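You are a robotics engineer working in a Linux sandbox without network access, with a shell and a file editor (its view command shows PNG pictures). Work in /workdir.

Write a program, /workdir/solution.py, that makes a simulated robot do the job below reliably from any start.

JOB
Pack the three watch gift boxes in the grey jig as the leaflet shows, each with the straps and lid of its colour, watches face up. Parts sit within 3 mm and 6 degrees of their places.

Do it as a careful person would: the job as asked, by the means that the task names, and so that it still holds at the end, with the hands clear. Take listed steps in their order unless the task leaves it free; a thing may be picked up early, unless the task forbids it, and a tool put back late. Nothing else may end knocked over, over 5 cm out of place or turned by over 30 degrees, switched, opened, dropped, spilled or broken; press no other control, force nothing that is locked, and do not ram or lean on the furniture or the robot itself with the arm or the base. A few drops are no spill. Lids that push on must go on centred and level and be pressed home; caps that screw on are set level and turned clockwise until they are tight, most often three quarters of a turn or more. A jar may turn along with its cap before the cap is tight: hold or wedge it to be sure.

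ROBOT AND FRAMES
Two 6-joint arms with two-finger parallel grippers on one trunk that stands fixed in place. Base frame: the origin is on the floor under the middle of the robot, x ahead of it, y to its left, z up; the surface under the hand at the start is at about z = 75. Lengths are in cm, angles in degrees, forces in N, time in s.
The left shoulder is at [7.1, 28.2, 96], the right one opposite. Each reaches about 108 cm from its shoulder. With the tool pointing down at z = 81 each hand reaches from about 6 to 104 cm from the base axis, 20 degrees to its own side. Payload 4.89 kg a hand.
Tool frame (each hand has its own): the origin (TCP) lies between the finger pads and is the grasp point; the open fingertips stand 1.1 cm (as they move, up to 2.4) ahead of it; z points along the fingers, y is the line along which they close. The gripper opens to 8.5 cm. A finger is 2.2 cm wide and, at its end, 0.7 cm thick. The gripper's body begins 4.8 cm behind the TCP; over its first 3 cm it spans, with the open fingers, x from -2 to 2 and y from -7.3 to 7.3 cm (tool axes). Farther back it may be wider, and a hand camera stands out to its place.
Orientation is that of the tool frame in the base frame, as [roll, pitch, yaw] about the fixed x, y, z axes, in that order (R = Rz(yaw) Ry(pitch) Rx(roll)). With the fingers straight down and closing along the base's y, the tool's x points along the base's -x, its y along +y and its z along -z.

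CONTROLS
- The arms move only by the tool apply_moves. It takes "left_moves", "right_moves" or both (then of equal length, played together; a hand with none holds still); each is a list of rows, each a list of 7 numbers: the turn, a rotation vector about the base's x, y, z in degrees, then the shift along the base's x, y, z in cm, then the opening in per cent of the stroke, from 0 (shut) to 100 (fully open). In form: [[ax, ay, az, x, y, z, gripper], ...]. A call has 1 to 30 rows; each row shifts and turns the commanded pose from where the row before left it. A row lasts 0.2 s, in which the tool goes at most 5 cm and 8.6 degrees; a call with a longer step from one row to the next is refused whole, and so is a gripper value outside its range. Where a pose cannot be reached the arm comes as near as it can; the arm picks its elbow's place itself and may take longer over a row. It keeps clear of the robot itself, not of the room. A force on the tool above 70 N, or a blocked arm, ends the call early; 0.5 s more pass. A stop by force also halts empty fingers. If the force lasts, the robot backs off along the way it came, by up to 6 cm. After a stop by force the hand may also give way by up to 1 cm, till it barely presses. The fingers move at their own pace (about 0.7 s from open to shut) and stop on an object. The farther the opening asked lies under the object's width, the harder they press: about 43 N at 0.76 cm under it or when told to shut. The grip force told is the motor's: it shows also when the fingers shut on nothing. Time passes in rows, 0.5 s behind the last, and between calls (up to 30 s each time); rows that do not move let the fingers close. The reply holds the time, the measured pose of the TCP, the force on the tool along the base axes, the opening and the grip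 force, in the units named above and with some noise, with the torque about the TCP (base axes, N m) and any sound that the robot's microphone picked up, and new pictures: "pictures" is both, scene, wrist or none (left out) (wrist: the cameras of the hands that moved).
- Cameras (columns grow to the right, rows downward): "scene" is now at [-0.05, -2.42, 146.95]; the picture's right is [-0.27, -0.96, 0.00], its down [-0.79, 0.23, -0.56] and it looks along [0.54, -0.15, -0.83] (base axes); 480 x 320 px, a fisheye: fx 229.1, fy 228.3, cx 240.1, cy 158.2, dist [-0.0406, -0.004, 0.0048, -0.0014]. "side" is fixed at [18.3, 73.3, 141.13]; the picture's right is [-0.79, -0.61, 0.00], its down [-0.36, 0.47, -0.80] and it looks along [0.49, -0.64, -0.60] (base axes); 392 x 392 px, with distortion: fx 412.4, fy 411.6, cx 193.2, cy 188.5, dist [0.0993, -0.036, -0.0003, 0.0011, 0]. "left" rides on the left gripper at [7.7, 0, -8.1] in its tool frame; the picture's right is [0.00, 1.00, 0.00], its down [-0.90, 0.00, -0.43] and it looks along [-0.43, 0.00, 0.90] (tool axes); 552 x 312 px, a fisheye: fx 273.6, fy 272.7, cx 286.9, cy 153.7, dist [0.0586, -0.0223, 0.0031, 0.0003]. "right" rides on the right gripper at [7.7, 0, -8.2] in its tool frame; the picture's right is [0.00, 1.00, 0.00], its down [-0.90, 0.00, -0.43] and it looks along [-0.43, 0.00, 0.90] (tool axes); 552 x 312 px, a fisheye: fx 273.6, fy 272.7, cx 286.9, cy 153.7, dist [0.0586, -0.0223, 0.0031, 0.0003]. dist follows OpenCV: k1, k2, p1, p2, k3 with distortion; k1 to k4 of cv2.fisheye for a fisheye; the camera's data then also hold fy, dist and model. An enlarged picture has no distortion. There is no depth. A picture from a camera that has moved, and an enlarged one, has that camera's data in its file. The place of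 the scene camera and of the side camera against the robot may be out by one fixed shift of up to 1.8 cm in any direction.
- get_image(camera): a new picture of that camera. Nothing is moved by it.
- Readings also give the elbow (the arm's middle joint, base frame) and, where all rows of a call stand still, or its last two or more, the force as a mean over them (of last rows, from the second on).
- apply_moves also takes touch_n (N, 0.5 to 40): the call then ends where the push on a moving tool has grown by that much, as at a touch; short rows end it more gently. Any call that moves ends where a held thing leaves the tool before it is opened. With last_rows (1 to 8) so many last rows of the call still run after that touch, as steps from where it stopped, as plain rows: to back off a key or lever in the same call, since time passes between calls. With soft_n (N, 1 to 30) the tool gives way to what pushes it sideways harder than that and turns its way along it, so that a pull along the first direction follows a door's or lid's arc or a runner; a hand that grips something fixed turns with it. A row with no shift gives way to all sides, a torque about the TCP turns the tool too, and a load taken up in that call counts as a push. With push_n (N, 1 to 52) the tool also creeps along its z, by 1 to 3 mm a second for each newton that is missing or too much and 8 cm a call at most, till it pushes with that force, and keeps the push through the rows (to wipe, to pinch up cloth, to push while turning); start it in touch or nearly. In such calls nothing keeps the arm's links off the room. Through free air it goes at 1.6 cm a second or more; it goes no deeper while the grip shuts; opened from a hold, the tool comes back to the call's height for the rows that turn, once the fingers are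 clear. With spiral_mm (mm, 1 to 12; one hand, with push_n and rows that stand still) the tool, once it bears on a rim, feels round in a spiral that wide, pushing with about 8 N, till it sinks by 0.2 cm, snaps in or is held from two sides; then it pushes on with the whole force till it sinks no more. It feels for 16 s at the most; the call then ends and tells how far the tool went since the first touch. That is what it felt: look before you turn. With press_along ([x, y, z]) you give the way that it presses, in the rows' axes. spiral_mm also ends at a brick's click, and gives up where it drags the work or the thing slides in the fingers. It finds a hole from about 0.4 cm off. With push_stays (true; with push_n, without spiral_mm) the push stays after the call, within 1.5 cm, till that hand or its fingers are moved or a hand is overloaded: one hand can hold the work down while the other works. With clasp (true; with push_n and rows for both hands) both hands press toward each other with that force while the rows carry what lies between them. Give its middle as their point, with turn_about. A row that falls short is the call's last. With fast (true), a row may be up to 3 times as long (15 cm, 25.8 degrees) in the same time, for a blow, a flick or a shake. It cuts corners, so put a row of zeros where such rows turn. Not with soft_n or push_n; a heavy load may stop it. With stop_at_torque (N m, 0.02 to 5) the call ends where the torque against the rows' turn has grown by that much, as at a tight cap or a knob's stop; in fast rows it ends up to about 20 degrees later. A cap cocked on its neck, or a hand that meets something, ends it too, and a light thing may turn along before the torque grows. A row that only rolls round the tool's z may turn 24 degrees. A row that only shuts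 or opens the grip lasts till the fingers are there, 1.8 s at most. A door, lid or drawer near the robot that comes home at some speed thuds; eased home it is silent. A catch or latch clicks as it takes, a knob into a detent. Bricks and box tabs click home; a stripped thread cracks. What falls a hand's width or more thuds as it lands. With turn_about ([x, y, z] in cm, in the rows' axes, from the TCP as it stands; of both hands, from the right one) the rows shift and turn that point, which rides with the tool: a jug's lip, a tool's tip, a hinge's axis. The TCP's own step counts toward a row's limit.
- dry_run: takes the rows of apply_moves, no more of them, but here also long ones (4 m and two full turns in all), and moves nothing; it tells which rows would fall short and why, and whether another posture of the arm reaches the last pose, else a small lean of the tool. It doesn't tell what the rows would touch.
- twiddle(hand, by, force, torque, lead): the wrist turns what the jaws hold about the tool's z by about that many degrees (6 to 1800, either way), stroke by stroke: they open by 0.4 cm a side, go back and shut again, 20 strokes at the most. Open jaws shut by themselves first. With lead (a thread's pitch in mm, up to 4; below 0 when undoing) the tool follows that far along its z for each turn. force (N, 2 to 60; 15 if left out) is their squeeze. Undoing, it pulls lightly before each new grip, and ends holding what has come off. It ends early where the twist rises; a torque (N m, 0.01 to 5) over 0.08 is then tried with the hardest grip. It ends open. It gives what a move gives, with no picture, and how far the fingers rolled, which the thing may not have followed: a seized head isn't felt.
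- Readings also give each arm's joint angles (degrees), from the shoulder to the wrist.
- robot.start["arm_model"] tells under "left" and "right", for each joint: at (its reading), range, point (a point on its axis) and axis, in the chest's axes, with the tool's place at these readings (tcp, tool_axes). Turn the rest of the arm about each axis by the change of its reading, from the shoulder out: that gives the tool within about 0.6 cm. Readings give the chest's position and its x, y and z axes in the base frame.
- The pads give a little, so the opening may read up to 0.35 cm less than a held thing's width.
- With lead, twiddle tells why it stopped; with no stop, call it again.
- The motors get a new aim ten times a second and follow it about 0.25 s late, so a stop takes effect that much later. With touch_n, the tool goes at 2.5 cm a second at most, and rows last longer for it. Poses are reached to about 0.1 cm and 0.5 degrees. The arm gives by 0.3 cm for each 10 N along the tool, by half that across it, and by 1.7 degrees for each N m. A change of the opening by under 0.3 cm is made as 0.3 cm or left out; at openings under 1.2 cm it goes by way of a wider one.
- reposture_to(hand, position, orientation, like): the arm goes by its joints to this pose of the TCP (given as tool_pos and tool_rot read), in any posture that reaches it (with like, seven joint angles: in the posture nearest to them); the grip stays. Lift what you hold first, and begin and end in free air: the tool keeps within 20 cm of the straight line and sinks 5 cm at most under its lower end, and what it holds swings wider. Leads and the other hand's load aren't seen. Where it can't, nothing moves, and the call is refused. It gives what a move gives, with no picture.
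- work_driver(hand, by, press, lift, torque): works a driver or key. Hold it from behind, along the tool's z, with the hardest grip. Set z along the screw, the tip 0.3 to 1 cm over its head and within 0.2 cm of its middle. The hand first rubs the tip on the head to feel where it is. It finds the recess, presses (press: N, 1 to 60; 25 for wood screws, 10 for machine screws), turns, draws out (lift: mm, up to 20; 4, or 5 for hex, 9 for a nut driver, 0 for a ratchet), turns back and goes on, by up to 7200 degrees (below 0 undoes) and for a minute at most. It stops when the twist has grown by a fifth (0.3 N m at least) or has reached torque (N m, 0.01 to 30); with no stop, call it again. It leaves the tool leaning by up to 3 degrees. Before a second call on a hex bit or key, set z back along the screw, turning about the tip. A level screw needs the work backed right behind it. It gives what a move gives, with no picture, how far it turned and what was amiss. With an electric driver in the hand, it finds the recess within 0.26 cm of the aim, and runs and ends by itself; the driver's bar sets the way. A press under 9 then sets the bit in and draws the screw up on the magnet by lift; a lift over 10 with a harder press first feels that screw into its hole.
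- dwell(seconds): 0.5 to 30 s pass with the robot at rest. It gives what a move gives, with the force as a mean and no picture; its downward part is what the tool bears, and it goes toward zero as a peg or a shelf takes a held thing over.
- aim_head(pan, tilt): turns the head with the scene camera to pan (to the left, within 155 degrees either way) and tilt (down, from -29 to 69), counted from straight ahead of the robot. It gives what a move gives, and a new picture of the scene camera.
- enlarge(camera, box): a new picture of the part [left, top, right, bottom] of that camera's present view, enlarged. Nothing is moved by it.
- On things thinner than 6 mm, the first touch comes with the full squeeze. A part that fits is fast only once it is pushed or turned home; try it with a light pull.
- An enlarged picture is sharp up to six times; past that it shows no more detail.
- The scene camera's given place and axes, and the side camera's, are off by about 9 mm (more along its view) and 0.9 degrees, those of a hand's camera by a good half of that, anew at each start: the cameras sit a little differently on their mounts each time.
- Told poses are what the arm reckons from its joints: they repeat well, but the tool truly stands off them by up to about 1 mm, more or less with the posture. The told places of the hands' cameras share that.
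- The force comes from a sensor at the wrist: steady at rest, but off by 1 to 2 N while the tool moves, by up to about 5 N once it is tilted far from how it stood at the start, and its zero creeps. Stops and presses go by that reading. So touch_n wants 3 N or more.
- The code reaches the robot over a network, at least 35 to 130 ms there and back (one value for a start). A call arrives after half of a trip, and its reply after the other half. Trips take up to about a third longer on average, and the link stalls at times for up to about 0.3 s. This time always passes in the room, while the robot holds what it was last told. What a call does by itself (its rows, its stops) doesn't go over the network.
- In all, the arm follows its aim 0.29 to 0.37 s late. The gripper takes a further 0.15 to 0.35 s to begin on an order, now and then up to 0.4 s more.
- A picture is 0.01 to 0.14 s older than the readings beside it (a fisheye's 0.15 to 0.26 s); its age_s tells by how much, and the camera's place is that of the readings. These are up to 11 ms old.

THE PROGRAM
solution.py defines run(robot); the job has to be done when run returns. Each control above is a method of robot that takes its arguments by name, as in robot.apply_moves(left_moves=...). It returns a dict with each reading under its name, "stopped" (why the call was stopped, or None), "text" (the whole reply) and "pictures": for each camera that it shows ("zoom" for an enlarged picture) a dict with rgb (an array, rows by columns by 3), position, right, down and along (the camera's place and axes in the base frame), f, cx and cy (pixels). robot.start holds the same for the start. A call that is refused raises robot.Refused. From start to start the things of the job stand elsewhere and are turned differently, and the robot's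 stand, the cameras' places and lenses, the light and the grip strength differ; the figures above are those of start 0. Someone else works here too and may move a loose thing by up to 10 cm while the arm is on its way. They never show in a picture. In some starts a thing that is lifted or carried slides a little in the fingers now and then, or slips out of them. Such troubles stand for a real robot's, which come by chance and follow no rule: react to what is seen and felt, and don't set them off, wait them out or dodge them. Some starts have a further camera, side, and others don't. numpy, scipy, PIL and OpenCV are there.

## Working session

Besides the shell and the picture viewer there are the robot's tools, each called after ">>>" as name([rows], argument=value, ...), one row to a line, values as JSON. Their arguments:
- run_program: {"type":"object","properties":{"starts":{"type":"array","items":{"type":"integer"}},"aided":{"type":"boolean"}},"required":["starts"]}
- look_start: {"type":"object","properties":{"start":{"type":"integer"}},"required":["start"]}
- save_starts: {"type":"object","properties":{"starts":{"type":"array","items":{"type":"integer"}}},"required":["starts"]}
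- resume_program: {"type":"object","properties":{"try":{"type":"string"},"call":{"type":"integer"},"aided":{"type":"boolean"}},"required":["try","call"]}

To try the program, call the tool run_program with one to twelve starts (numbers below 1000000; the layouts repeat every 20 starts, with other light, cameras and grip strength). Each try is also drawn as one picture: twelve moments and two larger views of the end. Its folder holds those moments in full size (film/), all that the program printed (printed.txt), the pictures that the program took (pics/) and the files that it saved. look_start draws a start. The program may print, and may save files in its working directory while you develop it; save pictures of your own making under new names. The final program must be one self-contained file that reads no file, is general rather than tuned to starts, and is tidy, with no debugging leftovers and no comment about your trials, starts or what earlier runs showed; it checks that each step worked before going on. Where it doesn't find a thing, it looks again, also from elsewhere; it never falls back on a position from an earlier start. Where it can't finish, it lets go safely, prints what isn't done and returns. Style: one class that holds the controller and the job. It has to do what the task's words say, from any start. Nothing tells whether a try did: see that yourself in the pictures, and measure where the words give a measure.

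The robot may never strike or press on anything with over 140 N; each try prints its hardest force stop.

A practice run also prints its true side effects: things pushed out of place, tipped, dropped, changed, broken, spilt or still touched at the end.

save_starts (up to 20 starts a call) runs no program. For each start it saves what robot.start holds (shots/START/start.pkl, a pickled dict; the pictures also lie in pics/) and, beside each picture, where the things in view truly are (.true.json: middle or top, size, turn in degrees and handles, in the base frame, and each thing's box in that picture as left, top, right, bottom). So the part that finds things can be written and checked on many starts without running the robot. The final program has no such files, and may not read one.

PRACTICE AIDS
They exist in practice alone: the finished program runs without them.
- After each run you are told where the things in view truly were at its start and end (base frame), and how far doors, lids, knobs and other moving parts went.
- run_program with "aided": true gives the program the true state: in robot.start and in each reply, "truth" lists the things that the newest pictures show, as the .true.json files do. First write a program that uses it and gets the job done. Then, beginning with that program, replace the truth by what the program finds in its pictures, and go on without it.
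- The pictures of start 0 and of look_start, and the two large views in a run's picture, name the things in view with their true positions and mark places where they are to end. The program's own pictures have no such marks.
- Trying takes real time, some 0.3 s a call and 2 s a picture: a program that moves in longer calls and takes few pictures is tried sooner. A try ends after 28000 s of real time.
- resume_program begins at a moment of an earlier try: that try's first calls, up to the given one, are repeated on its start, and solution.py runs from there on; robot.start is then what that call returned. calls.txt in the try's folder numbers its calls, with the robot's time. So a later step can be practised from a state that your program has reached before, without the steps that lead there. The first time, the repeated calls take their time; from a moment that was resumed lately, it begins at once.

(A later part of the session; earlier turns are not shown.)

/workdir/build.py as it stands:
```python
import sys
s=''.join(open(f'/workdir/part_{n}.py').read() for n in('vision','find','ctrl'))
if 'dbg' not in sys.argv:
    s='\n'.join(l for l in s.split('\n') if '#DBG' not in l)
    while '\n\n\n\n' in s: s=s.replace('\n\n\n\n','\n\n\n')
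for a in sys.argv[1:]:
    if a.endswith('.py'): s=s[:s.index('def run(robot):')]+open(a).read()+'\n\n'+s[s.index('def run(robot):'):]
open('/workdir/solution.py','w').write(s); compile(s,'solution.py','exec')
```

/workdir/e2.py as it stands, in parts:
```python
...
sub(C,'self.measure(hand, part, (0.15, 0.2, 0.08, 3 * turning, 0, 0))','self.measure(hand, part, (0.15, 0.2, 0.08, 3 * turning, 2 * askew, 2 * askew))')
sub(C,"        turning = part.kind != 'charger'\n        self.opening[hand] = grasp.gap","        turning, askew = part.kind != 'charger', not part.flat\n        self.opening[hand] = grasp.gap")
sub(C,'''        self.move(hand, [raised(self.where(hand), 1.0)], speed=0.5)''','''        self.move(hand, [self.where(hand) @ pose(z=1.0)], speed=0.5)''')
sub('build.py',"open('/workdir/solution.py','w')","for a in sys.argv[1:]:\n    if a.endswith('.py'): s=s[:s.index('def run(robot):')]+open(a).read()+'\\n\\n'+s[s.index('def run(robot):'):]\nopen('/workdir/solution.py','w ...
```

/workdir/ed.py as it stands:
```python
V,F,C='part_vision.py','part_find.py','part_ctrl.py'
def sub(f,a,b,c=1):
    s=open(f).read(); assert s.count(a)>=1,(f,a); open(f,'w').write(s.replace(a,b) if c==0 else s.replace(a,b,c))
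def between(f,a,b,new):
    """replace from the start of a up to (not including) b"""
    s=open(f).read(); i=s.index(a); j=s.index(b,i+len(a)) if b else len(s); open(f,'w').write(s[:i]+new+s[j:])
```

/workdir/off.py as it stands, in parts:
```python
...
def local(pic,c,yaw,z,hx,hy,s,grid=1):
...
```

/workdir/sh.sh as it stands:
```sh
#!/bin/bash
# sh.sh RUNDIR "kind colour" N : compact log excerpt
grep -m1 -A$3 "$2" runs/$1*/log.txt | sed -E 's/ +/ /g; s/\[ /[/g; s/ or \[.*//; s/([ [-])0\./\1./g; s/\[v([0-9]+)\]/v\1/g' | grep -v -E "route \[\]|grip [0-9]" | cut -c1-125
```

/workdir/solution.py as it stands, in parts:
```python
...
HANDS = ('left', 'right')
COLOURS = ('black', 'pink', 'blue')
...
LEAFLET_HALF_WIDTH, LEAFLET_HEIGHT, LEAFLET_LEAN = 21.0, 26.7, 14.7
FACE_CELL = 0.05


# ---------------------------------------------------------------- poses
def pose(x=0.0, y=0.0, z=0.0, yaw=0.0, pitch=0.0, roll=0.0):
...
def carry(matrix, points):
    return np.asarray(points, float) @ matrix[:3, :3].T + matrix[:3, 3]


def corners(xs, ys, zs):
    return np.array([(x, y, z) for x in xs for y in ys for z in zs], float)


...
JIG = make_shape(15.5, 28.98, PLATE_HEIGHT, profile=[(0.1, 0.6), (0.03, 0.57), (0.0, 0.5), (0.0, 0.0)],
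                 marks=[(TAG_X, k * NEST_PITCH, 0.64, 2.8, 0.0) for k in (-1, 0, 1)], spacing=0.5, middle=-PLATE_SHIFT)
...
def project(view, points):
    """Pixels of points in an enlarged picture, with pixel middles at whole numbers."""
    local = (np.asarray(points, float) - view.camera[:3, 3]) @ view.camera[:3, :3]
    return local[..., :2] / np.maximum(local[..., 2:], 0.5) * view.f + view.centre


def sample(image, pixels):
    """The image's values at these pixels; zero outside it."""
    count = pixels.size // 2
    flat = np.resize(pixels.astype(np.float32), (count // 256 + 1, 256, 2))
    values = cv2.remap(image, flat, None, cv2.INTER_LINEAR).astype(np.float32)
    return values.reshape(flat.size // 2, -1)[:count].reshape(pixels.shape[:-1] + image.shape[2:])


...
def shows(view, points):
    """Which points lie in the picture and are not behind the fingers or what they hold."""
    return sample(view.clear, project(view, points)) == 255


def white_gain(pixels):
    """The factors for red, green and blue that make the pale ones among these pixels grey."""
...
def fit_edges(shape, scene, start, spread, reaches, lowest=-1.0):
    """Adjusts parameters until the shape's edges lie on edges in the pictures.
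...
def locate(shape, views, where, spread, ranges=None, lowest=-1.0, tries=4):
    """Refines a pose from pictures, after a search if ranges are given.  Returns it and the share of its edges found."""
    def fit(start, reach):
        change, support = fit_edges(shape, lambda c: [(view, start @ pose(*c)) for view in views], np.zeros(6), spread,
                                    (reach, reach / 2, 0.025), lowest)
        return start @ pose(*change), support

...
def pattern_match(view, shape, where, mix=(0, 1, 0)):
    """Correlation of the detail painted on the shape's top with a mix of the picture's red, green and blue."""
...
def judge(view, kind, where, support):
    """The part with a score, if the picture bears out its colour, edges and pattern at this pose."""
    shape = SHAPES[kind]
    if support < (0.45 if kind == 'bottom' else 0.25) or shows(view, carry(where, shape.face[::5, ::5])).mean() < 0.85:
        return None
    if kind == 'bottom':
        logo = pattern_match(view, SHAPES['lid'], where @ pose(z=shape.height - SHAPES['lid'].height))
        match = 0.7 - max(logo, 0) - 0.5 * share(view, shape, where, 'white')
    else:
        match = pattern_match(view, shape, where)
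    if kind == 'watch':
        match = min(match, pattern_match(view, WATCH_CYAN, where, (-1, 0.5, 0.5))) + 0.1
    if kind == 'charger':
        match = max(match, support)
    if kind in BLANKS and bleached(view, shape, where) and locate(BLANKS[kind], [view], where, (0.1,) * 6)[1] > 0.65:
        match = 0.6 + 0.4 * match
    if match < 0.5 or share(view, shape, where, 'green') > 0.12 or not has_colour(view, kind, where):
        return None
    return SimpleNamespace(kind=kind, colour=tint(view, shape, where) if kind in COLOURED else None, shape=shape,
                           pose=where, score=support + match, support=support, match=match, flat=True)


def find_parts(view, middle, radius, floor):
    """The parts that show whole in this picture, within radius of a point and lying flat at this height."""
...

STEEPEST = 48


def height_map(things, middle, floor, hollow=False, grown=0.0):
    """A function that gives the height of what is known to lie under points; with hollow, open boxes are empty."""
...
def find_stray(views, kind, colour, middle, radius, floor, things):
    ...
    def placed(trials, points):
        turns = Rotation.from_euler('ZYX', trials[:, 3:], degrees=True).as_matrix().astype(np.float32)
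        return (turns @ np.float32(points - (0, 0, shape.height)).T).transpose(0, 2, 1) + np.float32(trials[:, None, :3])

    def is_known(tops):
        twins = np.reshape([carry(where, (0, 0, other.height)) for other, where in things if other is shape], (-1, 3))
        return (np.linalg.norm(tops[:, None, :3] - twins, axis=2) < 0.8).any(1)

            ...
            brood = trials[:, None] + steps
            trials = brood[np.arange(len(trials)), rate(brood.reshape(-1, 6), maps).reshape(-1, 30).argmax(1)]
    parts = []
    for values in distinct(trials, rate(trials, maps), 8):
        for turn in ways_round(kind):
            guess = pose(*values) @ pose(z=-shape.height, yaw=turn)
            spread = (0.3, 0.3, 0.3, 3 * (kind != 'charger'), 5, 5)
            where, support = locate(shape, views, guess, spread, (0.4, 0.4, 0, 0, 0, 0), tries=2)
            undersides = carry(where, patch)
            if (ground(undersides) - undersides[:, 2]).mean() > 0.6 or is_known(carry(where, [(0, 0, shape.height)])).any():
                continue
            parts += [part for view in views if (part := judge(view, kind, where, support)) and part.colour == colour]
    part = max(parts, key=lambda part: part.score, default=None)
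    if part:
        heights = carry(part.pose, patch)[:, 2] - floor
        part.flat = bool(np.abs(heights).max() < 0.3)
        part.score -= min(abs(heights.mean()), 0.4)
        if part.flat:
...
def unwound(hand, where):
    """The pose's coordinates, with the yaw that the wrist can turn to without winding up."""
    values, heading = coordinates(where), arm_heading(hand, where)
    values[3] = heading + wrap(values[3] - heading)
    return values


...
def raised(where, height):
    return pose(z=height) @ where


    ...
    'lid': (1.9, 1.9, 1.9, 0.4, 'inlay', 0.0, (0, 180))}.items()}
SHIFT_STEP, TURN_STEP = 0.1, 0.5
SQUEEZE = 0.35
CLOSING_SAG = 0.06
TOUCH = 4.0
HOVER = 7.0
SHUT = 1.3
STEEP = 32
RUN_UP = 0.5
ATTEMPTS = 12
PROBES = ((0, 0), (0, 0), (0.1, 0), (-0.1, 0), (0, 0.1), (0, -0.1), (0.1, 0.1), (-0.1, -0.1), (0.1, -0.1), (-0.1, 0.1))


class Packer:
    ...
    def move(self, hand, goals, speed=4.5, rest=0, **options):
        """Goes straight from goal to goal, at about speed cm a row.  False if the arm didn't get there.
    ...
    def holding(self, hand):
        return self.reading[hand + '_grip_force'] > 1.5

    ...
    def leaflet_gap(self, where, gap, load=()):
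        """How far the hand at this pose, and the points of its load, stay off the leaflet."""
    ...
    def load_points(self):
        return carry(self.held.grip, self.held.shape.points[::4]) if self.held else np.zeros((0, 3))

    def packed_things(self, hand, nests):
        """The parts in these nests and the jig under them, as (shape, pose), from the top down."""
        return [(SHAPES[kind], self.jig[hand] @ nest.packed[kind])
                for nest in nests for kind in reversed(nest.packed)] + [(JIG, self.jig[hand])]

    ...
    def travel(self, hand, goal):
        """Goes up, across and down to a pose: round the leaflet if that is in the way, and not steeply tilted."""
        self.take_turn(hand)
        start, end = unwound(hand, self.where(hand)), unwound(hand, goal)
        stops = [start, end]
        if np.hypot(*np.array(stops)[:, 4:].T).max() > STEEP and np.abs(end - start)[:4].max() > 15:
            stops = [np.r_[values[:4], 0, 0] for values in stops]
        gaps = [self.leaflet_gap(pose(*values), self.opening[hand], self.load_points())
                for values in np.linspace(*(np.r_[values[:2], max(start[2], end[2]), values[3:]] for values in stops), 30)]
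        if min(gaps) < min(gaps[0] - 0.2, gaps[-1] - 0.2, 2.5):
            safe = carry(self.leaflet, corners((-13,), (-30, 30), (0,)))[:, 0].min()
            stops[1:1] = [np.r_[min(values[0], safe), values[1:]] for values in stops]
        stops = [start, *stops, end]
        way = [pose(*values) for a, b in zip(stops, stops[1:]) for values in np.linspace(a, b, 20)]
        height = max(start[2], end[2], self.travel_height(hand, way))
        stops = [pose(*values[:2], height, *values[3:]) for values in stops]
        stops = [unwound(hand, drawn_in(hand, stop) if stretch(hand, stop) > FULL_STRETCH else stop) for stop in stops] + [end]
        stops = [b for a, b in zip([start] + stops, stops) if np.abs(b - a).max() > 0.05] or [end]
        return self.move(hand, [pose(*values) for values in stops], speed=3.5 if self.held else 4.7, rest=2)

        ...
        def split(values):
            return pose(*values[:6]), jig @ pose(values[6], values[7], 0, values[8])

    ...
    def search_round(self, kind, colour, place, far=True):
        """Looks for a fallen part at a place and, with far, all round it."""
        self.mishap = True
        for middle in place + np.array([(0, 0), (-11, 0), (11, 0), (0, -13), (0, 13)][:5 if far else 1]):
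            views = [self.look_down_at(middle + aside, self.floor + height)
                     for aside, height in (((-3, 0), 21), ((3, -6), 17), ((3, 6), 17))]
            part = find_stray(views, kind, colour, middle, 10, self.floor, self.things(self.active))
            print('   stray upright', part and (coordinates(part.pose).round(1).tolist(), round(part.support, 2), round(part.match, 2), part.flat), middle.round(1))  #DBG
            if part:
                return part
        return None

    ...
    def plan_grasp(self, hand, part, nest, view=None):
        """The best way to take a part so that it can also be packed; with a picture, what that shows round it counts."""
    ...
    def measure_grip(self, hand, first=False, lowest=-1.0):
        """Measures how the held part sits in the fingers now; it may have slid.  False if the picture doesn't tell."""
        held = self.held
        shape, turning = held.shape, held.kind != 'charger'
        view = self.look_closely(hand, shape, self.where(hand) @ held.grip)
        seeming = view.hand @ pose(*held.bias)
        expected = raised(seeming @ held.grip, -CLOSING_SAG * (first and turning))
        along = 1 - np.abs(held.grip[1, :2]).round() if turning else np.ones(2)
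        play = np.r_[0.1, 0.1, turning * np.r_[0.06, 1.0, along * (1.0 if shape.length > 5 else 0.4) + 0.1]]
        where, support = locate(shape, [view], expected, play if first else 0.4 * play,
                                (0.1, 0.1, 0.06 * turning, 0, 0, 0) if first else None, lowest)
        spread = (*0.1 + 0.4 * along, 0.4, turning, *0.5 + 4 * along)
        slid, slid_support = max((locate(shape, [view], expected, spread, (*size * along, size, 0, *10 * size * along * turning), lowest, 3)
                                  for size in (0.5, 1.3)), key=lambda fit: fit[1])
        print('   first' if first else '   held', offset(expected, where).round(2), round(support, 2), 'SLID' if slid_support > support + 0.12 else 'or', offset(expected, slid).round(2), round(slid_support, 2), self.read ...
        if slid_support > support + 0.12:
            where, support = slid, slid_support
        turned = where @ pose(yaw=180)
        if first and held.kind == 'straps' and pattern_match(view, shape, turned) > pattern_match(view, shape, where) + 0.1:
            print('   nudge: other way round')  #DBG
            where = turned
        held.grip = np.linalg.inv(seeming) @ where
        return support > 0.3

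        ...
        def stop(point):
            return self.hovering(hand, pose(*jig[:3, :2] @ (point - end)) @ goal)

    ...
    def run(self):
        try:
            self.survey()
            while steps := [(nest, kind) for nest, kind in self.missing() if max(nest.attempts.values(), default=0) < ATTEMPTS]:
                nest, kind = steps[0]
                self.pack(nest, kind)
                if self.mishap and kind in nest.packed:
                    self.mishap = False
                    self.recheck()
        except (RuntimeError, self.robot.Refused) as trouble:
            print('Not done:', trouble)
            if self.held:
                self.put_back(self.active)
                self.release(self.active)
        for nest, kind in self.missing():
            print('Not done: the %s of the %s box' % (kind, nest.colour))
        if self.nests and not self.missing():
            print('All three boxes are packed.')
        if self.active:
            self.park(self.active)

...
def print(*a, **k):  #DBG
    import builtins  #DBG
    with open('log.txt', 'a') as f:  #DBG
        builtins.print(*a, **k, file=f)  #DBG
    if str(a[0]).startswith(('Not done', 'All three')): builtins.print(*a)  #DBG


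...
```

View /workdir/runs/030_start344/film.png

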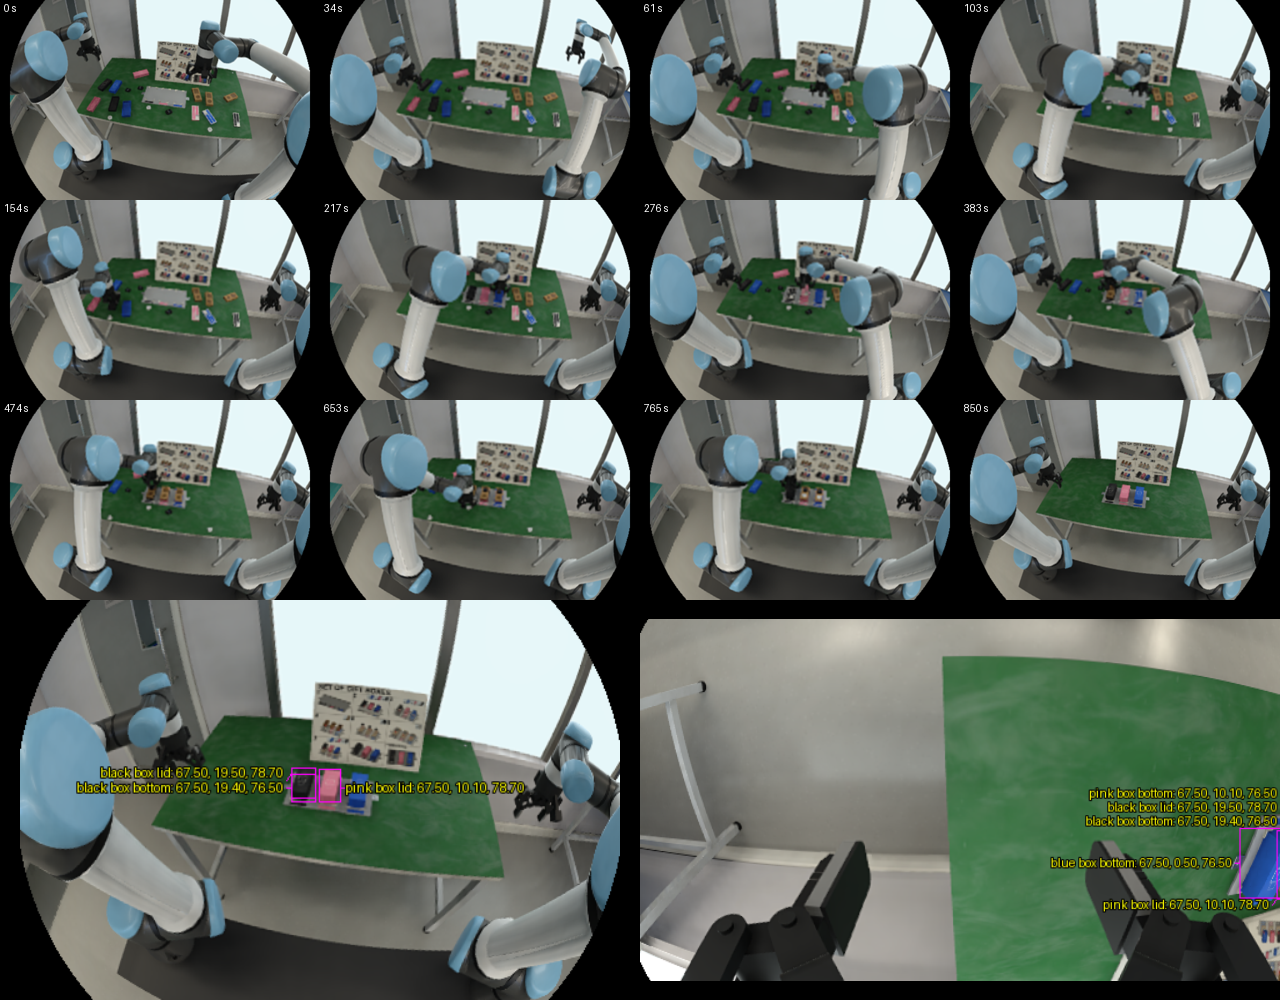

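```bash
cd /workdir && ./sh.sh 030_start344 "inlay black" 42 | grep -v "^ v[0-9]* held \[-\?\.\(0[0-9]\)\? " ; for d in runs/029* runs/030*; do grep -h -B2 -A5 "tipped" $d/log.txt | grep -E "down|tipped" | sed -E 's/ +/ /g; s/short.*//; s/nudge: //' | awk '{ if ($1=="down") printf "(%s %s %s) ", $2 $3,$4,$5; else printf "T%s ", $3 }'; echo $d; done
```

```text
inlay black 317.8
 v64 seen right [73.86 -38.34 74.99 -58.32] .93 .94 grasp [. . .] 6.0 -.2
 v66 first [.04 .02 -. -.05 -.47 -.01] .76
 route [[9.0, -17.0], [9.0, 9.0]]
 v68 base [-.05 .04 .01] .92 .3
 down [-.06 .05 .26 .1 -.12 .19] short 0 True [1.1, .0, -.1] 10.5
 nudge: tipped .29 6
 v71 base [-.06 -.02 .2 ] .9 .3
 down [.08 -. .19 -.11 .35 -.01] short 0 True [.8, -.1, .9] 11.5
 nudge: tipped .36 -6
 v74 base [.01 .01 .02] .94 .3
 down [-.08 .02 .18 -.1 -.23 -.11] short 0 True [-.1, -.3, .8] 10.6
 nudge: tipped .47 6
 v77 base [.02 .01 -.03] .92 .3
 down [-.01 .03 .26 -.17 .33 -.08] short .0 True [.2, .0, 1.3] 10.7
 nudge: tipped .56 -6
 v80 base [.02 -.02 -.01] .94 .3
 down [.04 . .44 -.08 -.21 .03] short .02 True [-.1, -.3, .8] 11.1
 v82 base [. .01 .01] .92 .3
 down [-.02 -.03 -. -.12 -.29 .03] short .02 False [.0, .2, -.4] 11.4
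 v84 level [.01 -.07 .04 -.1 .06 .11] .91 free [.01 -.07 .04 -.1 .06 .14] .91
 inspect [.01 -.07 .04 -.1 .06 .11] .91 .94
inlay pink 388.0
 v85 seen right [71.76 -11.74 74.99 12.72] .94 .93 grasp [-. -. .] 6.0 -.7
 v87 first [.05 .02 .01 -. -.46 -.01] .76
([-0.010.03 0.16 0.11) T-6 ([0.02 -0.01 -0.14) runs/029_start336
runs/029_start337
runs/029_start338
runs/029_start339
([-0.05-0.01 0.16 -0.07) T-6 ([-0.020.01 -0.05 0.03) runs/029_start340
([0.04 0.06 0.14) T-6 ([0.01 0.08 -0.09) ([-0.010.02 0.18 -0.16) T6 ([0.06 0.02 0.09) ([-0.040. 0.17 0.05) T-6 ([-0.040.06 -0.1 -0.06) runs/029_start341
([0.04 0. 0.16) T6 ([-0.-0. -0.07 0.09) runs/030_start342
runs/030_start343
([-0.060.05 0.26 0.1) T6 ([0.08 -0. 0.19) T-6 ([-0.080.02 0.18 -0.1) T6 ([-0.010.03 0.26 -0.17) T-6 ([0.04 0. 0.44) runs/030_start344
([-0.020.02 0.15 0.08) T6 ([0.04 0.02 -0.07) runs/030_start345
runs/030_start346
([0.06 -0. 0.23) T-6 ([-0.03-0.01 -0.02 -0.12) runs/030_start347
```

```bash
cd /workdir && python3 - <<'E'
from ed import *
sub(C,"except (RuntimeError, self.robot.Refused) as trouble:","except (RuntimeError, ValueError, self.robot.Refused) as trouble:")
E
python3 build.py && wc solution.py && python3 - <<'E'
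import ast,collections,re
src=open('solution.py').read(); T=ast.parse(src)
loads=collections.Counter(n.id for n in ast.walk(T) if isinstance(n,ast.Name) and isinstance(n.ctx,ast.Load))
attrs=collections.Counter(n.attr for n in ast.walk(T) if isinstance(n,ast.Attribute) and isinstance(n.ctx,ast.Load))
for n in T.body:
    names=[]
    if isinstance(n,(ast.FunctionDef,ast.ClassDef)): names=[n.name]
    elif isinstance(n,ast.Assign): names=[x.id for t in n.targets for x in ast.walk(t) if isinstance(x,ast.Name)]
    elif isinstance(n,(ast.Import,ast.ImportFrom)): names=[a.asname or a.name for a in n.names]
    for a in names:
        if not loads[a]: print('unused',a)
for n in ast.walk(T):
    if isinstance(n,ast.ClassDef):
        for f in n.body:
            if isinstance(f,ast.FunctionDef) and not attrs[f.name] and f.name!='__init__': print('unused method',f.name)
    if isinstance(n,ast.Attribute) and isinstance(n.ctx,ast.Store) and not attrs[n.attr]: print('unused attr',n.attr)
    if isinstance(n,ast.Call) and getattr(n.func,'id','') in('SimpleNamespace','edge_table'):
        for k in n.keywords:
            if k.arg and not attrs[k.arg]: print('unused field',k.arg,n.lineno)
    if isinstance(n,ast.FunctionDef):
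        L={x.id for x in ast.walk(n) if isinstance(x,ast.Name) and isinstance(x.ctx,ast.Load)}
        for x in ast.walk(n):
            if isinstance(x,ast.Name) and isinstance(x.ctx,ast.Store) and x.id not in L and x.id!='_': print('unused local',n.name,x.id)
        for a in n.args.args:
            if a.arg not in L and a.arg!='self': print('unused arg',n.name,a.arg)
print([(i+1,len(l)) for i,l in enumerate(src.split('\n')) if len(l)>120])
print(re.findall(r'.*(?:open\(|pickle|truth|dbg|DBG|trial run|start 0).*',src))
print([l.strip() for l in src.split('\n') if 'print(' in l])
E
```

```text
 1674 11059 91402 solution.py
unused run
unused field match 591
[(138, 124), (324, 127), (330, 121), (354, 121), (462, 121), (649, 121), (662, 125), (684, 124), (695, 122), (706, 124), (948, 130), (968, 123), (976, 127), (1014, 125), (1023, 122), (1060, 123), (1064, 122), (1094, 131), (1145, 121), (1149, 122), (1154, 129), (1176, 124), (1229, 122), (1232, 121), (1254, 124), (1282, 121), (1293, 133), (1298, 124), (1332, 126), (1338, 135), (1343, 124), (1375, 140), (1380, 124), (1415, 121), (1424, 127), (1437, 124), (1460, 121), (1462, 123), (1483, 121), (1493, 129), (1520, 123), (1533, 125), (1558, 132), (1567, 126), (1577, 127), (1586, 140), (1588, 135), (1589, 131), (1654, 128)]
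[]
["print('Not done:', trouble)", "print('Not done: the %s of the %s box' % (kind, nest.colour))", "print('All three boxes are packed.')"]
```

```bash
cd /workdir && cp solution.py /tmp/before.py && awk 'length>120 && !/#DBG/ {print FILENAME":"FNR":"$0}' part_vision.py part_find.py part_ctrl.py | sed 's/^part_//'
```

```text
vision.py:138:    bend = [(radius * (1 - np.sin(angle)), radius * (1 - np.cos(angle))) for angle in np.linspace(0, np.pi / 2, facets + 1)]
vision.py:324:            values[free] += np.linalg.solve(normal, slopes.T @ (weights * misses) - (values - start)[free] / spread[free] ** 2)
vision.py:330:    """The poses near this one whose edges meet the most edges in the pictures, best first; ranges are per coordinate."""
vision.py:354:    """Refines a pose from pictures, after a search if ranges are given.  Returns it and the share of its edges found."""
find.py:31:        yield yaw, *(cv2.warpAffine(m, turn, (size, size), flags=cv2.WARP_INVERSE_MAP | cv2.INTER_LINEAR) for m in means)
find.py:218:        return (turns @ np.float32(points - (0, 0, shape.height)).T).transpose(0, 2, 1) + np.float32(trials[:, None, :3])
find.py:231:        points, ends = placed(trials, shape.points[edges]), placed(trials, shape.points[edges] + 0.1 * shape.tangents[edges])
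find.py:253:        trials = np.c_[middle + random.uniform(-radius, radius, (10000, 2)), np.zeros(10000), random.uniform(0, 360, 10000),
find.py:264:            steps = random.normal(0, blur, (len(trials), 30, 6)) * np.r_[1, 1, 2, size] * random.uniform(0, 2, (1, 30, 1))
find.py:275:            if (ground(undersides) - undersides[:, 2]).mean() > 0.6 or is_known(carry(where, [(0, 0, shape.height)])).any():
ctrl.py:223:        return [(part.shape, part.pose) for part in self.loose if part is not but] + self.packed_things(hand, self.nests) + guides
ctrl.py:243:                for values in np.linspace(*(np.r_[values[:2], max(start[2], end[2]), values[3:]] for values in stops), 30)]
ctrl.py:251:        stops = [unwound(hand, drawn_in(hand, stop) if stretch(hand, stop) > FULL_STRETCH else stop) for stop in stops] + [end]
ctrl.py:289:            pixels = local[:, :2] / aside * angle * (1 + lens['dist'][0] * angle ** 2) * lens['f'] + (lens['cx'], lens['cy'])
ctrl.py:299:                               told=where @ self.mount[hand], told_f=picture['f'], gap=self.reading[hand + '_finger_gap'],
ctrl.py:337:                for part in find_parts(view, carry(view.hand, (4, 0, 0)) if middle is None else middle, radius, self.floor)
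ctrl.py:341:            rivals = [other for other in self.loose if covers(part, other.pose[:3, 3]) or covers(other, part.pose[:3, 3])]
ctrl.py:371:                self.gain[hand] = white_gain(np.vstack([view.rgb[::8, ::8].reshape(-1, 3) for view in views if view.name == hand]))
ctrl.py:424:            return [(SimpleNamespace(**{**vars(view), 'camera': view.told @ correction, 'f': view.f * values[9]}), where)
ctrl.py:428:        values, support = fit_edges(JIG, scene, np.r_[values, 1], np.r_[np.ones(9), 0.001], (0.3, 0.15, 0.08, 0.05, 0.04))
ctrl.py:434:        self.gain[hand] = white_gain(np.vstack([sample(view.rgb, project(view, grey[shows(view, grey)])) for view in views[:3]]))
ctrl.py:457:        amounts = sum(np.stack([materials(view, carry(self.jig[view.name], tags))[colour].mean(1) for colour in COLOURS], 1)
ctrl.py:511:            yield local, width, 0.8 * abs(shift) + 0.3 * abs(lean) + 6 * (depth < full_depth) + 3 * (width != shape.width)
ctrl.py:514:        """The best way to take a part so that it can also be packed; with a picture, what that shows round it counts."""
ctrl.py:536:                total = (cost + 4 * (0.55 - margin) + 15 * max(0.45 - min(space, room(where, gap)), 0) + 20 * (space < 0.05)
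ctrl.py:564:        """Looks at a loose part from where the hand is.  Returns the picture and the part as it lies now, if it does."""
ctrl.py:575:        part.pose, support = locate(part.shape, [view], part.pose, (0.2, 0.2, 0.05 * askew, 1, askew, askew), (0.4, 0.4, 0, 2, 0, 0))
ctrl.py:580:        grasp = min(filter(None, [self.plan_grasp(hand, part, nest) for hand in HANDS]), key=lambda g: g.cost, default=None)
ctrl.py:616:        height = np.clip(self.travel_height(hand, [grasp.pose]) - 1.2 - grasp.pose[2, 3], STEPS[part.kind].depth + 0.8, HOVER)
ctrl.py:622:        where, support = locate(shape, [view], part.pose, (0.2, 0.2, 0.08, 2 * (part.kind != 'charger'), 0, 0), (0.4, 0.4, 0, 4, 0, 0))
ctrl.py:627:        if support < 0.5 * part.support or np.abs(change[:2]).max() > 0.25 or part.kind != 'charger' and abs(change[3]) > 4:
ctrl.py:662:        slid, slid_support = max((locate(shape, [view], expected, spread, (*size * along, size, 0, *10 * size * along * turning), lowest, 3)
ctrl.py:668:        if first and held.kind == 'straps' and pattern_match(view, shape, turned) > pattern_match(view, shape, where) + 0.1:
ctrl.py:704:            side = carry(turned, corners((-(shape.width if turn % 180 else shape.length) / 2,), (0,), (0, shape.height)))
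ctrl.py:713:                squeezed = max((np.minimum(gaps(0), 0.3) - gaps(way * distance * stage)).max() for stage in (0.2, 0.4, 0.7, 1))
ctrl.py:727:                self.move(hand, [pose(*shift * (1 + RUN_UP / np.linalg.norm(shift))) @ start], speed=0.2, touch_n=2 * TOUCH)
ctrl.py:750:        """Carries the held part to a pose over its nest, from one end of the nest rather than across the other boxes."""
ctrl.py:752:        start, end = (carry(np.linalg.inv(jig), (where @ self.held.grip)[:3, 3])[:2] for where in (self.where(hand), goal))
ctrl.py:774:        return all(self.travel(hand, where) and self.holding(hand) for where in [stop(point) for point in route + [end]])
ctrl.py:784:        where, support = locate(shape, views, stored, (0.1, 0.1, 0, turn, 0, 0), (0.25, 0.25, 0, turn, 0, 0), shape.height - 0.1)
ctrl.py:812:        entry = max([step.rim] + [where[2, 3] - PLATE_HEIGHT + SHAPES[other].height for other, where in nest.packed.items()
ctrl.py:825:            if not (self.move(hand, [raised(above, 0.6), above], speed=0.5, touch_n=2 * TOUCH) and self.settle(hand, above)):
ctrl.py:852:        goals = [place @ pose(yaw=turn) @ np.linalg.inv(self.held.grip) for place in self.free_places for turn in range(0, 360, 30)]
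ctrl.py:862:        """Lets go and lifts the hand.  Returns where the part should be: under the hand or, if it fell, a little way back."""
ctrl.py:872:        """Measures a part that lies in or about its seat, and notes it as packed if it sits right.  None if it isn't there."""
ctrl.py:881:            surroundings.append(views[-1] if shape.length > 5 else self.look_closely(hand, SHAPES[step.on], self.base_of(hand, nest, kind)))
ctrl.py:883:        level, level_support = locate(shape, views, seat, (0.1, 0.1, 0.1, turning, 0.5, 0.5), (0.2, 0.2, 0, 2 * turning, 0, 0), lowest)
ctrl.py:884:        where, support = locate(shape, views, seat, (0.3, 0.3, 0.3, 3 * turning, 4, 4), (0.7, 0.7, 0.6, 5 * turning, 0, 0), lowest)
ctrl.py:954:            while steps := [(nest, kind) for nest, kind in self.missing() if max(nest.attempts.values(), default=0) < ATTEMPTS]:
```

```bash
cd /workdir && cat > reflow.py <<'E'
from ed import *
def brk(f, key, at):
    """in the line that holds key, break before `at`, aligned with the innermost open bracket"""
    L=open(f).read().split('\n'); hits=[i for i,l in enumerate(L) if key in l and '#DBG' not in l]; assert len(hits)==1,(key,hits)
    i=hits[0]; l=L[i]; k=l.index(at); stack=[]
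    start=i
    while sum(map(''.join(L[start:i]).count,'([{'))-sum(map(''.join(L[start:i]).count,')]}'))==0 and False: pass
    for j,c in enumerate(l[:k]):
        if c in '([{': stack.append(j)
        elif c in ')]}' and stack: stack.pop()
    ind=stack[-1]+1 if stack else len(l)-len(l.lstrip())
    L[i:i+1]=[l[:k].rstrip(),' '*ind+l[k:]]; open(f,'w').write('\n'.join(L))
brk(V,"bend = [(radius","for angle")
sub(V,"            values[free] += np.linalg.solve(normal, slopes.T @ (weights * misses) - (values - start)[free] / spread[free] ** 2)",
      "            pull = slopes.T @ (weights * misses) - (values - start)[free] / spread[free] ** 2\n            values[free] += np.linalg.solve(normal, pull)")
sub(V,'whose edges meet the most edges in the pictures, best first; ranges are per coordinate.','that meet the most edges in the pictures, best first; ranges are per coordinate.')
sub(V,'Refines a pose from pictures, after a search if ranges are given.  Returns it and the share of its edges found.','Refines a pose from pictures, after a search if ranges are given.  Also returns the share of edges found.')
brk(F,"yield yaw, *(cv2","for m in means")
sub(F,"        return (turns @ np.float32(points - (0, 0, shape.height)).T).transpose(0, 2, 1) + np.float32(trials[:, None, :3])",
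      "        turned = (turns @ np.float32(points - (0, 0, shape.height)).T).transpose(0, 2, 1)\n        return turned + np.float32(trials[:, None, :3])")
sub(F,"        points, ends = placed(trials, shape.points[edges]), placed(trials, shape.points[edges] + 0.1 * shape.tangents[edges])",
      "        points = placed(trials, shape.points[edges])\n        ends = placed(trials, shape.points[edges] + 0.1 * shape.tangents[edges])")
sub(F,"np.zeros(10000), random.uniform(0, 360, 10000),\n                       random.normal","np.zeros(10000),\n                       random.uniform(0, 360, 10000), random.normal")
sub(F," * np.r_[1, 1, 2, size] * random.uniform(0, 2, (1, 30, 1))"," * np.r_[1, 1, 2, size]\n            steps *= random.uniform(0, 2, (1, 30, 1))")
sub(F,"            undersides = carry(where, patch)\n            if (ground(undersides) - undersides[:, 2]).mean() > 0.6 or is_known(carry(where, [(0, 0, shape.height)])).any():",
      "            undersides, top = carry(where, patch), carry(where, [(0, 0, shape.height)])\n            if (ground(undersides) - undersides[:, 2]).mean() > 0.6 or is_known(top).any():")
sub(F,"support=support, match=match, flat=True)","support=support, flat=True)")
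sub(C,"part.match","part.score - part.support",0)
sub(C,"        return [(part.shape, part.pose) for part in self.loose if part is not but] + self.packed_things(hand, self.nests) + guides",
      "        loose = [(part.shape, part.pose) for part in self.loose if part is not but]\n        return loose + self.packed_things(hand, self.nests) + guides")
sub(C,"""        gaps = [self.leaflet_gap(pose(*values), self.opening[hand], self.load_points())
                for values in np.linspace(*(np.r_[values[:2], max(start[2], end[2]), values[3:]] for values in stops), 30)]""",
"""        across = np.linspace(*(np.r_[values[:2], max(start[2], end[2]), values[3:]] for values in stops), 30)
        gaps = [self.leaflet_gap(pose(*values), self.opening[hand], self.load_points()) for values in across]""")
brk(C,"stops = [unwound(hand, drawn_in","for stop in stops")
sub(C,"""            pixels = local[:, :2] / aside * angle * (1 + lens['dist'][0] * angle ** 2) * lens['f'] + (lens['cx'], lens['cy'])
""","""            radius = angle * (1 + lens['dist'][0] * angle ** 2) * lens['f']
            pixels = local[:, :2] / aside * radius + (lens['cx'], lens['cy'])
""")
sub(C,"told_f=picture['f'], gap=self.reading[hand + '_finger_gap'],\n","told_f=picture['f'],\n                               gap=self.reading[hand + '_finger_gap'],\n")
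brk(C,"for part in find_parts(view, carry","radius, self.floor")
brk(C,"rivals = [other for","if covers")
sub(C,"""                self.gain[hand] = white_gain(np.vstack([view.rgb[::8, ::8].reshape(-1, 3) for view in views if view.name == hand]))
""","""                pixels = [view.rgb[::8, ::8].reshape(-1, 3) for view in views if view.name == hand]
                self.gain[hand] = white_gain(np.vstack(pixels))
""")
sub(C,"""view.f * values[9]}), where)
                    for view in views]""","""view.f * values[9]}),
                     where) for view in views]""")
brk(C,"values, support = fit_edges(JIG","(0.3, 0.15, 0.08")
sub(C,"""        self.gain[hand] = white_gain(np.vstack([sample(view.rgb, project(view, grey[shows(view, grey)])) for view in views[:3]]))
""","""        pixels = [sample(view.rgb, project(view, grey[shows(view, grey)])) for view in views[:3]]
        self.gain[hand] = white_gain(np.vstack(pixels))
""")
sub(C,"""[colour].mean(1) for colour in COLOURS], 1)
                      for view in views[:3])""","""[colour].mean(1)
                                for colour in COLOURS], 1) for view in views[:3])""")
sub(C,"            yield local, width, 0.8 * abs(shift) + 0.3 * abs(lean) + 6 * (depth < full_depth) + 3 * (width != shape.width)",
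      "            cost = 0.8 * abs(shift) + 0.3 * abs(lean) + 6 * (depth < full_depth) + 3 * (width != shape.width)\n            yield local, width, cost")
sub(C,"The best way to take a part so that it can also be packed; with a picture, what that shows round it counts.","The best way to take a part so that it can also be packed, clear of what a picture shows round it.")
sub(C,""" + 20 * (space < 0.05)
                         + 10 * max""","""
                         + 20 * (space < 0.05) + 10 * max""")
sub(C,"Looks at a loose part from where the hand is.  Returns the picture and the part as it lies now, if it does.","Looks at a loose part.  Returns the picture and the part as it lies now, or None for it if it is gone.")
brk(C,"part.pose, support = locate(part.shape","(0.4, 0.4, 0, 2")
sub(C,"        grasp = min(filter(None, [self.plan_grasp(hand, part, nest) for hand in HANDS]), key=lambda g: g.cost, default=None)",
      "        grasps = [self.plan_grasp(hand, part, nest) for hand in HANDS]\n        grasp = min(filter(None, grasps), key=lambda grasp: grasp.cost, default=None)")
brk(C,"height = np.clip(self.travel_height","STEPS[part.kind].depth")
sub(C,"""        where, support = locate(shape, [view], part.pose, (0.2, 0.2, 0.08, 2 * (part.kind != 'charger'), 0, 0), (0.4, 0.4, 0, 4, 0, 0))
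""","""        turning = part.kind != 'charger'
        where, support = locate(shape, [view], part.pose, (0.2, 0.2, 0.08, 2 * turning, 0, 0), (0.4, 0.4, 0, 4, 0, 0))
""")
sub(C,"> 0.25 or part.kind != 'charger' and abs(change[3]) > 4:","> 0.25 or turning and abs(change[3]) > 4:")
sub(C,"""        slid, slid_support = max((locate(shape, [view], expected, spread, (*size * along, size, 0, *10 * size * along * turning), lowest, 3)
                                  for size in (0.5, 1.3)), key=lambda fit: fit[1])
""","""        slides = [(*size * along, size, 0, *10 * size * along * turning) for size in (0.5, 1.3)]
        slid, slid_support = max((locate(shape, [view], expected, spread, ranges, lowest, 3) for ranges in slides),
                                 key=lambda fit: fit[1])
""")
sub(C,"""        turned = where @ pose(yaw=180)
        if first and held.kind == 'straps' and pattern_match(view, shape, turned) > pattern_match(view, shape, where) + 0.1:
            print('   nudge: other way round')  #DBG
            where = turned
""","""        if first and held.kind == 'straps':
            turned = where @ pose(yaw=180)
            if pattern_match(view, shape, turned) > pattern_match(view, shape, where) + 0.1:
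                print('   nudge: other way round')  #DBG
                where = turned
""")
sub(C,"            side = carry(turned, corners((-(shape.width if turn % 180 else shape.length) / 2,), (0,), (0, shape.height)))",
      "            extent = shape.width if turn % 180 else shape.length\n            side = carry(turned, corners((-extent / 2,), (0,), (0, shape.height)))")
brk(C,"squeezed = max((np.minimum","for stage in")
sub(C,"                self.move(hand, [pose(*shift * (1 + RUN_UP / np.linalg.norm(shift))) @ start], speed=0.2, touch_n=2 * TOUCH)",
      "                end = pose(*shift * (1 + RUN_UP / np.linalg.norm(shift))) @ start\n                self.move(hand, [end], speed=0.2, touch_n=2 * TOUCH)")
sub(C,"Carries the held part to a pose over its nest, from one end of the nest rather than across the other boxes.","Carries the held part to a pose over its nest, from one end rather than across the other boxes.")
brk(C,"start, end = (carry(np.linalg.inv(jig)","for where in")
sub(C,"        return all(self.travel(hand, where) and self.holding(hand) for where in [stop(point) for point in route + [end]])",
      "        stops = [stop(point) for point in route + [end]]\n        return all(self.travel(hand, where) and self.holding(hand) for where in stops)")
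brk(C,"where, support = locate(shape, views, stored","shape.height - 0.1")
sub(C,""".height for other, where in nest.packed.items()
                                  if kind == 'lid'])""",""".height
                                  for other, where in nest.packed.items() if kind == 'lid'])""")
brk(C,"if not (self.move(hand, [raised(above, 0.6)","and self.settle")
brk(C,"goals = [place @ pose(yaw=turn)","for place in")
sub(C,"Lets go and lifts the hand.  Returns where the part should be: under the hand or, if it fell, a little way back.","Lets go and lifts the hand.  Returns where the part should be: under it or, if it fell, a little way back.")
sub(C,"Measures a part that lies in or about its seat, and notes it as packed if it sits right.  None if it isn't there.","Measures a part in or about its seat, and notes it as packed if it sits right.  None if it isn't there.")
brk(C,"surroundings.append(","else self.look_closely")
brk(C,"level, level_support = locate(","(0.2, 0.2, 0, 2 * turning")
brk(C,"where, support = locate(shape, views, seat, (0.3","(0.7, 0.7")
brk(C,"while steps := [","if max(nest")
sub(C,"""SHIFT_STEP, TURN_STEP = 0.1, 0.5
SQUEEZE = 0.35
CLOSING_SAG = 0.06
TOUCH = 4.0
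HOVER = 7.0
SHUT = 1.3
STEEP = 32
RUN_UP = 0.5
ATTEMPTS = 12
PROBES""","""SHIFT_STEP, TURN_STEP = 0.1, 0.5    # the arm's smallest steps
SQUEEZE = 0.35                      # how far under a part's width the fingers are told to go
CLOSING_SAG = 0.06                  # how far a part sinks in the fingers as they close
TOUCH = 4.0                         # the force, in N, that counts as a touch
HOVER = 7.0                         # the height from which a part is looked at
SHUT = 1.3                          # the opening with which parts are pushed
STEEP = 32                          # the hand is levelled for long moves when it is tilted by more
RUN_UP = 0.5                        # the gap between fingers and part before a push
ATTEMPTS = 12                       # for each part
PROBES""")
sub(C,"(0, -0.1), (0.1, 0.1), (-0.1, -0.1), (0.1, -0.1), (-0.1, 0.1))","(0, -0.1),\n          (0.1, 0.1), (-0.1, -0.1), (0.1, -0.1), (-0.1, 0.1))")
sub(F,"STEEPEST = 48\n\n\n","")
sub(V,"FACE_CELL = 0.05\n","FACE_CELL = 0.05\nSTEEPEST = 48\n")
E
python3 reflow.py && python3 build.py && awk 'length>120 {print FNR": "length}' solution.py; diff <(python3 -c "import ast;print(ast.unparse(ast.parse(open('/tmp/before.py').read())))") <(python3 -c "import ast;print(ast.unparse(ast.parse(open('solution.py').read())))") | grep '^[<>]' | cut -c1-210
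```

```text
> STEEPEST = 48
<             values[free] += np.linalg.solve(normal, slopes.T @ (weights * misses) - (values - start)[free] / spread[free] ** 2)
>             pull = slopes.T @ (weights * misses) - (values - start)[free] / spread[free] ** 2
>             values[free] += np.linalg.solve(normal, pull)
<     """The poses near this one whose edges meet the most edges in the pictures, best first; ranges are per coordinate."""
>     """The poses near this one that meet the most edges in the pictures, best first; ranges are per coordinate."""
<     """Refines a pose from pictures, after a search if ranges are given.  Returns it and the share of its edges found."""
>     """Refines a pose from pictures, after a search if ranges are given.  Also returns the share of edges found."""
<     return SimpleNamespace(kind=kind, colour=tint(view, shape, where) if kind in COLOURED else None, shape=shape, pose=where, score=support + match, support=support, match=match, flat=True)
>     return SimpleNamespace(kind=kind, colour=tint(view, shape, where) if kind in COLOURED else None, shape=shape, pose=where, score=support + match, support=support, flat=True)
< STEEPEST = 48
<         return (turns @ np.float32(points - (0, 0, shape.height)).T).transpose(0, 2, 1) + np.float32(trials[:, None, :3])
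>         turned = (turns @ np.float32(points - (0, 0, shape.height)).T).transpose(0, 2, 1)
>         return turned + np.float32(trials[:, None, :3])
<         points, ends = (placed(trials, shape.points[edges]), placed(trials, shape.points[edges] + 0.1 * shape.tangents[edges]))
>         points = placed(trials, shape.points[edges])
>         ends = placed(trials, shape.points[edges] + 0.1 * shape.tangents[edges])
<             steps = random.normal(0, blur, (len(trials), 30, 6)) * np.r_[1, 1, 2, size] * random.uniform(0, 2, (1, 30, 1))
>             steps = random.normal(0, blur, (len(trials), 30, 6)) * np.r_[1, 1, 2, size]
>             steps *= random.uniform(0, 2, (1, 30, 1))
<             undersides = carry(where, patch)
<             if (ground(undersides) - undersides[:, 2]).mean() > 0.6 or is_known(carry(where, [(0, 0, shape.height)])).any():
>             undersides, top = (carry(where, patch), carry(where, [(0, 0, shape.height)]))
>             if (ground(undersides) - undersides[:, 2]).mean() > 0.6 or is_known(top).any():
<         return [(part.shape, part.pose) for part in self.loose if part is not but] + self.packed_things(hand, self.nests) + guides
>         loose = [(part.shape, part.pose) for part in self.loose if part is not but]
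>         return loose + self.packed_things(hand, self.nests) + guides
<         gaps = [self.leaflet_gap(pose(*values), self.opening[hand], self.load_points()) for values in np.linspace(*(np.r_[values[:2], max(start[2], end[2]), values[3:]] for values in stops), 30)]
>         across = np.linspace(*(np.r_[values[:2], max(start[2], end[2]), values[3:]] for values in stops), 30)
>         gaps = [self.leaflet_gap(pose(*values), self.opening[hand], self.load_points()) for values in across]
<             pixels = local[:, :2] / aside * angle * (1 + lens['dist'][0] * angle ** 2) * lens['f'] + (lens['cx'], lens['cy'])
>             radius = angle * (1 + lens['dist'][0] * angle ** 2) * lens['f']
>             pixels = local[:, :2] / aside * radius + (lens['cx'], lens['cy'])
<                 self.gain[hand] = white_gain(np.vstack([view.rgb[::8, ::8].reshape(-1, 3) for view in views if view.name == hand]))
>                 pixels = [view.rgb[::8, ::8].reshape(-1, 3) for view in views if view.name == hand]
>                 self.gain[hand] = white_gain(np.vstack(pixels))
<         self.gain[hand] = white_gain(np.vstack([sample(view.rgb, project(view, grey[shows(view, grey)])) for view in views[:3]]))
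>         pixels = [sample(view.rgb, project(view, grey[shows(view, grey)])) for view in views[:3]]
>         self.gain[hand] = white_gain(np.vstack(pixels))
<             yield (local, width, 0.8 * abs(shift) + 0.3 * abs(lean) + 6 * (depth < full_depth) + 3 * (width != shape.width))
>             cost = 0.8 * abs(shift) + 0.3 * abs(lean) + 6 * (depth < full_depth) + 3 * (width != shape.width)
>             yield (local, width, cost)
<         """The best way to take a part so that it can also be packed; with a picture, what that shows round it counts."""
>         """The best way to take a part so that it can also be packed, clear of what a picture shows round it."""
<         """Looks at a loose part from where the hand is.  Returns the picture and the part as it lies now, if it does."""
>         """Looks at a loose part.  Returns the picture and the part as it lies now, or None for it if it is gone."""
<         grasp = min(filter(None, [self.plan_grasp(hand, part, nest) for hand in HANDS]), key=lambda g: g.cost, default=None)
>         grasps = [self.plan_grasp(hand, part, nest) for hand in HANDS]
>         grasp = min(filter(None, grasps), key=lambda grasp: grasp.cost, default=None)
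<         where, support = locate(shape, [view], part.pose, (0.2, 0.2, 0.08, 2 * (part.kind != 'charger'), 0, 0), (0.4, 0.4, 0, 4, 0, 0))
>         turning = part.kind != 'charger'
>         where, support = locate(shape, [view], part.pose, (0.2, 0.2, 0.08, 2 * turning, 0, 0), (0.4, 0.4, 0, 4, 0, 0))
<         if support < 0.5 * part.support or np.abs(change[:2]).max() > 0.25 or (part.kind != 'charger' and abs(change[3]) > 4):
>         if support < 0.5 * part.support or np.abs(change[:2]).max() > 0.25 or (turning and abs(change[3]) > 4):
<         slid, slid_support = max((locate(shape, [view], expected, spread, (*size * along, size, 0, *10 * size * along * turning), lowest, 3) for size in (0.5, 1.3)), key=lambda fit: fit[1])
>         slides = [(*size * along, size, 0, *10 * size * along * turning) for size in (0.5, 1.3)]
>         slid, slid_support = max((locate(shape, [view], expected, spread, ranges, lowest, 3) for ranges in slides), key=lambda fit: fit[1])
<         turned = where @ pose(yaw=180)
<         if first and held.kind == 'straps' and (pattern_match(view, shape, turned) > pattern_match(view, shape, where) + 0.1):
<             where = turned
>         if first and held.kind == 'straps':
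>             turned = where @ pose(yaw=180)
>             if pattern_match(view, shape, turned) > pattern_match(view, shape, where) + 0.1:
>                 where = turned
<             side = carry(turned, corners((-(shape.width if turn % 180 else shape.length) / 2,), (0,), (0, shape.height)))
>             extent = shape.width if turn % 180 else shape.length
>             side = carry(turned, corners((-extent / 2,), (0,), (0, shape.height)))
<                 self.move(hand, [pose(*shift * (1 + RUN_UP / np.linalg.norm(shift))) @ start], speed=0.2, touch_n=2 * TOUCH)
>                 end = pose(*shift * (1 + RUN_UP / np.linalg.norm(shift))) @ start
>                 self.move(hand, [end], speed=0.2, touch_n=2 * TOUCH)
<         """Carries the held part to a pose over its nest, from one end of the nest rather than across the other boxes."""
>         """Carries the held part to a pose over its nest, from one end rather than across the other boxes."""
<         return all((self.travel(hand, where) and self.holding(hand) for where in [stop(point) for point in route + [end]]))
>         stops = [stop(point) for point in route + [end]]
>         return all((self.travel(hand, where) and self.holding(hand) for where in stops))
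<         """Lets go and lifts the hand.  Returns where the part should be: under the hand or, if it fell, a little way back."""
>         """Lets go and lifts the hand.  Returns where the part should be: under it or, if it fell, a little way back."""
<         """Measures a part that lies in or about its seat, and notes it as packed if it sits right.  None if it isn't there."""
>         """Measures a part in or about its seat, and notes it as packed if it sits right.  None if it isn't there."""
```

```bash
cd /workdir && python3 build.py dbg drops.py
```

```text
(no output)
```

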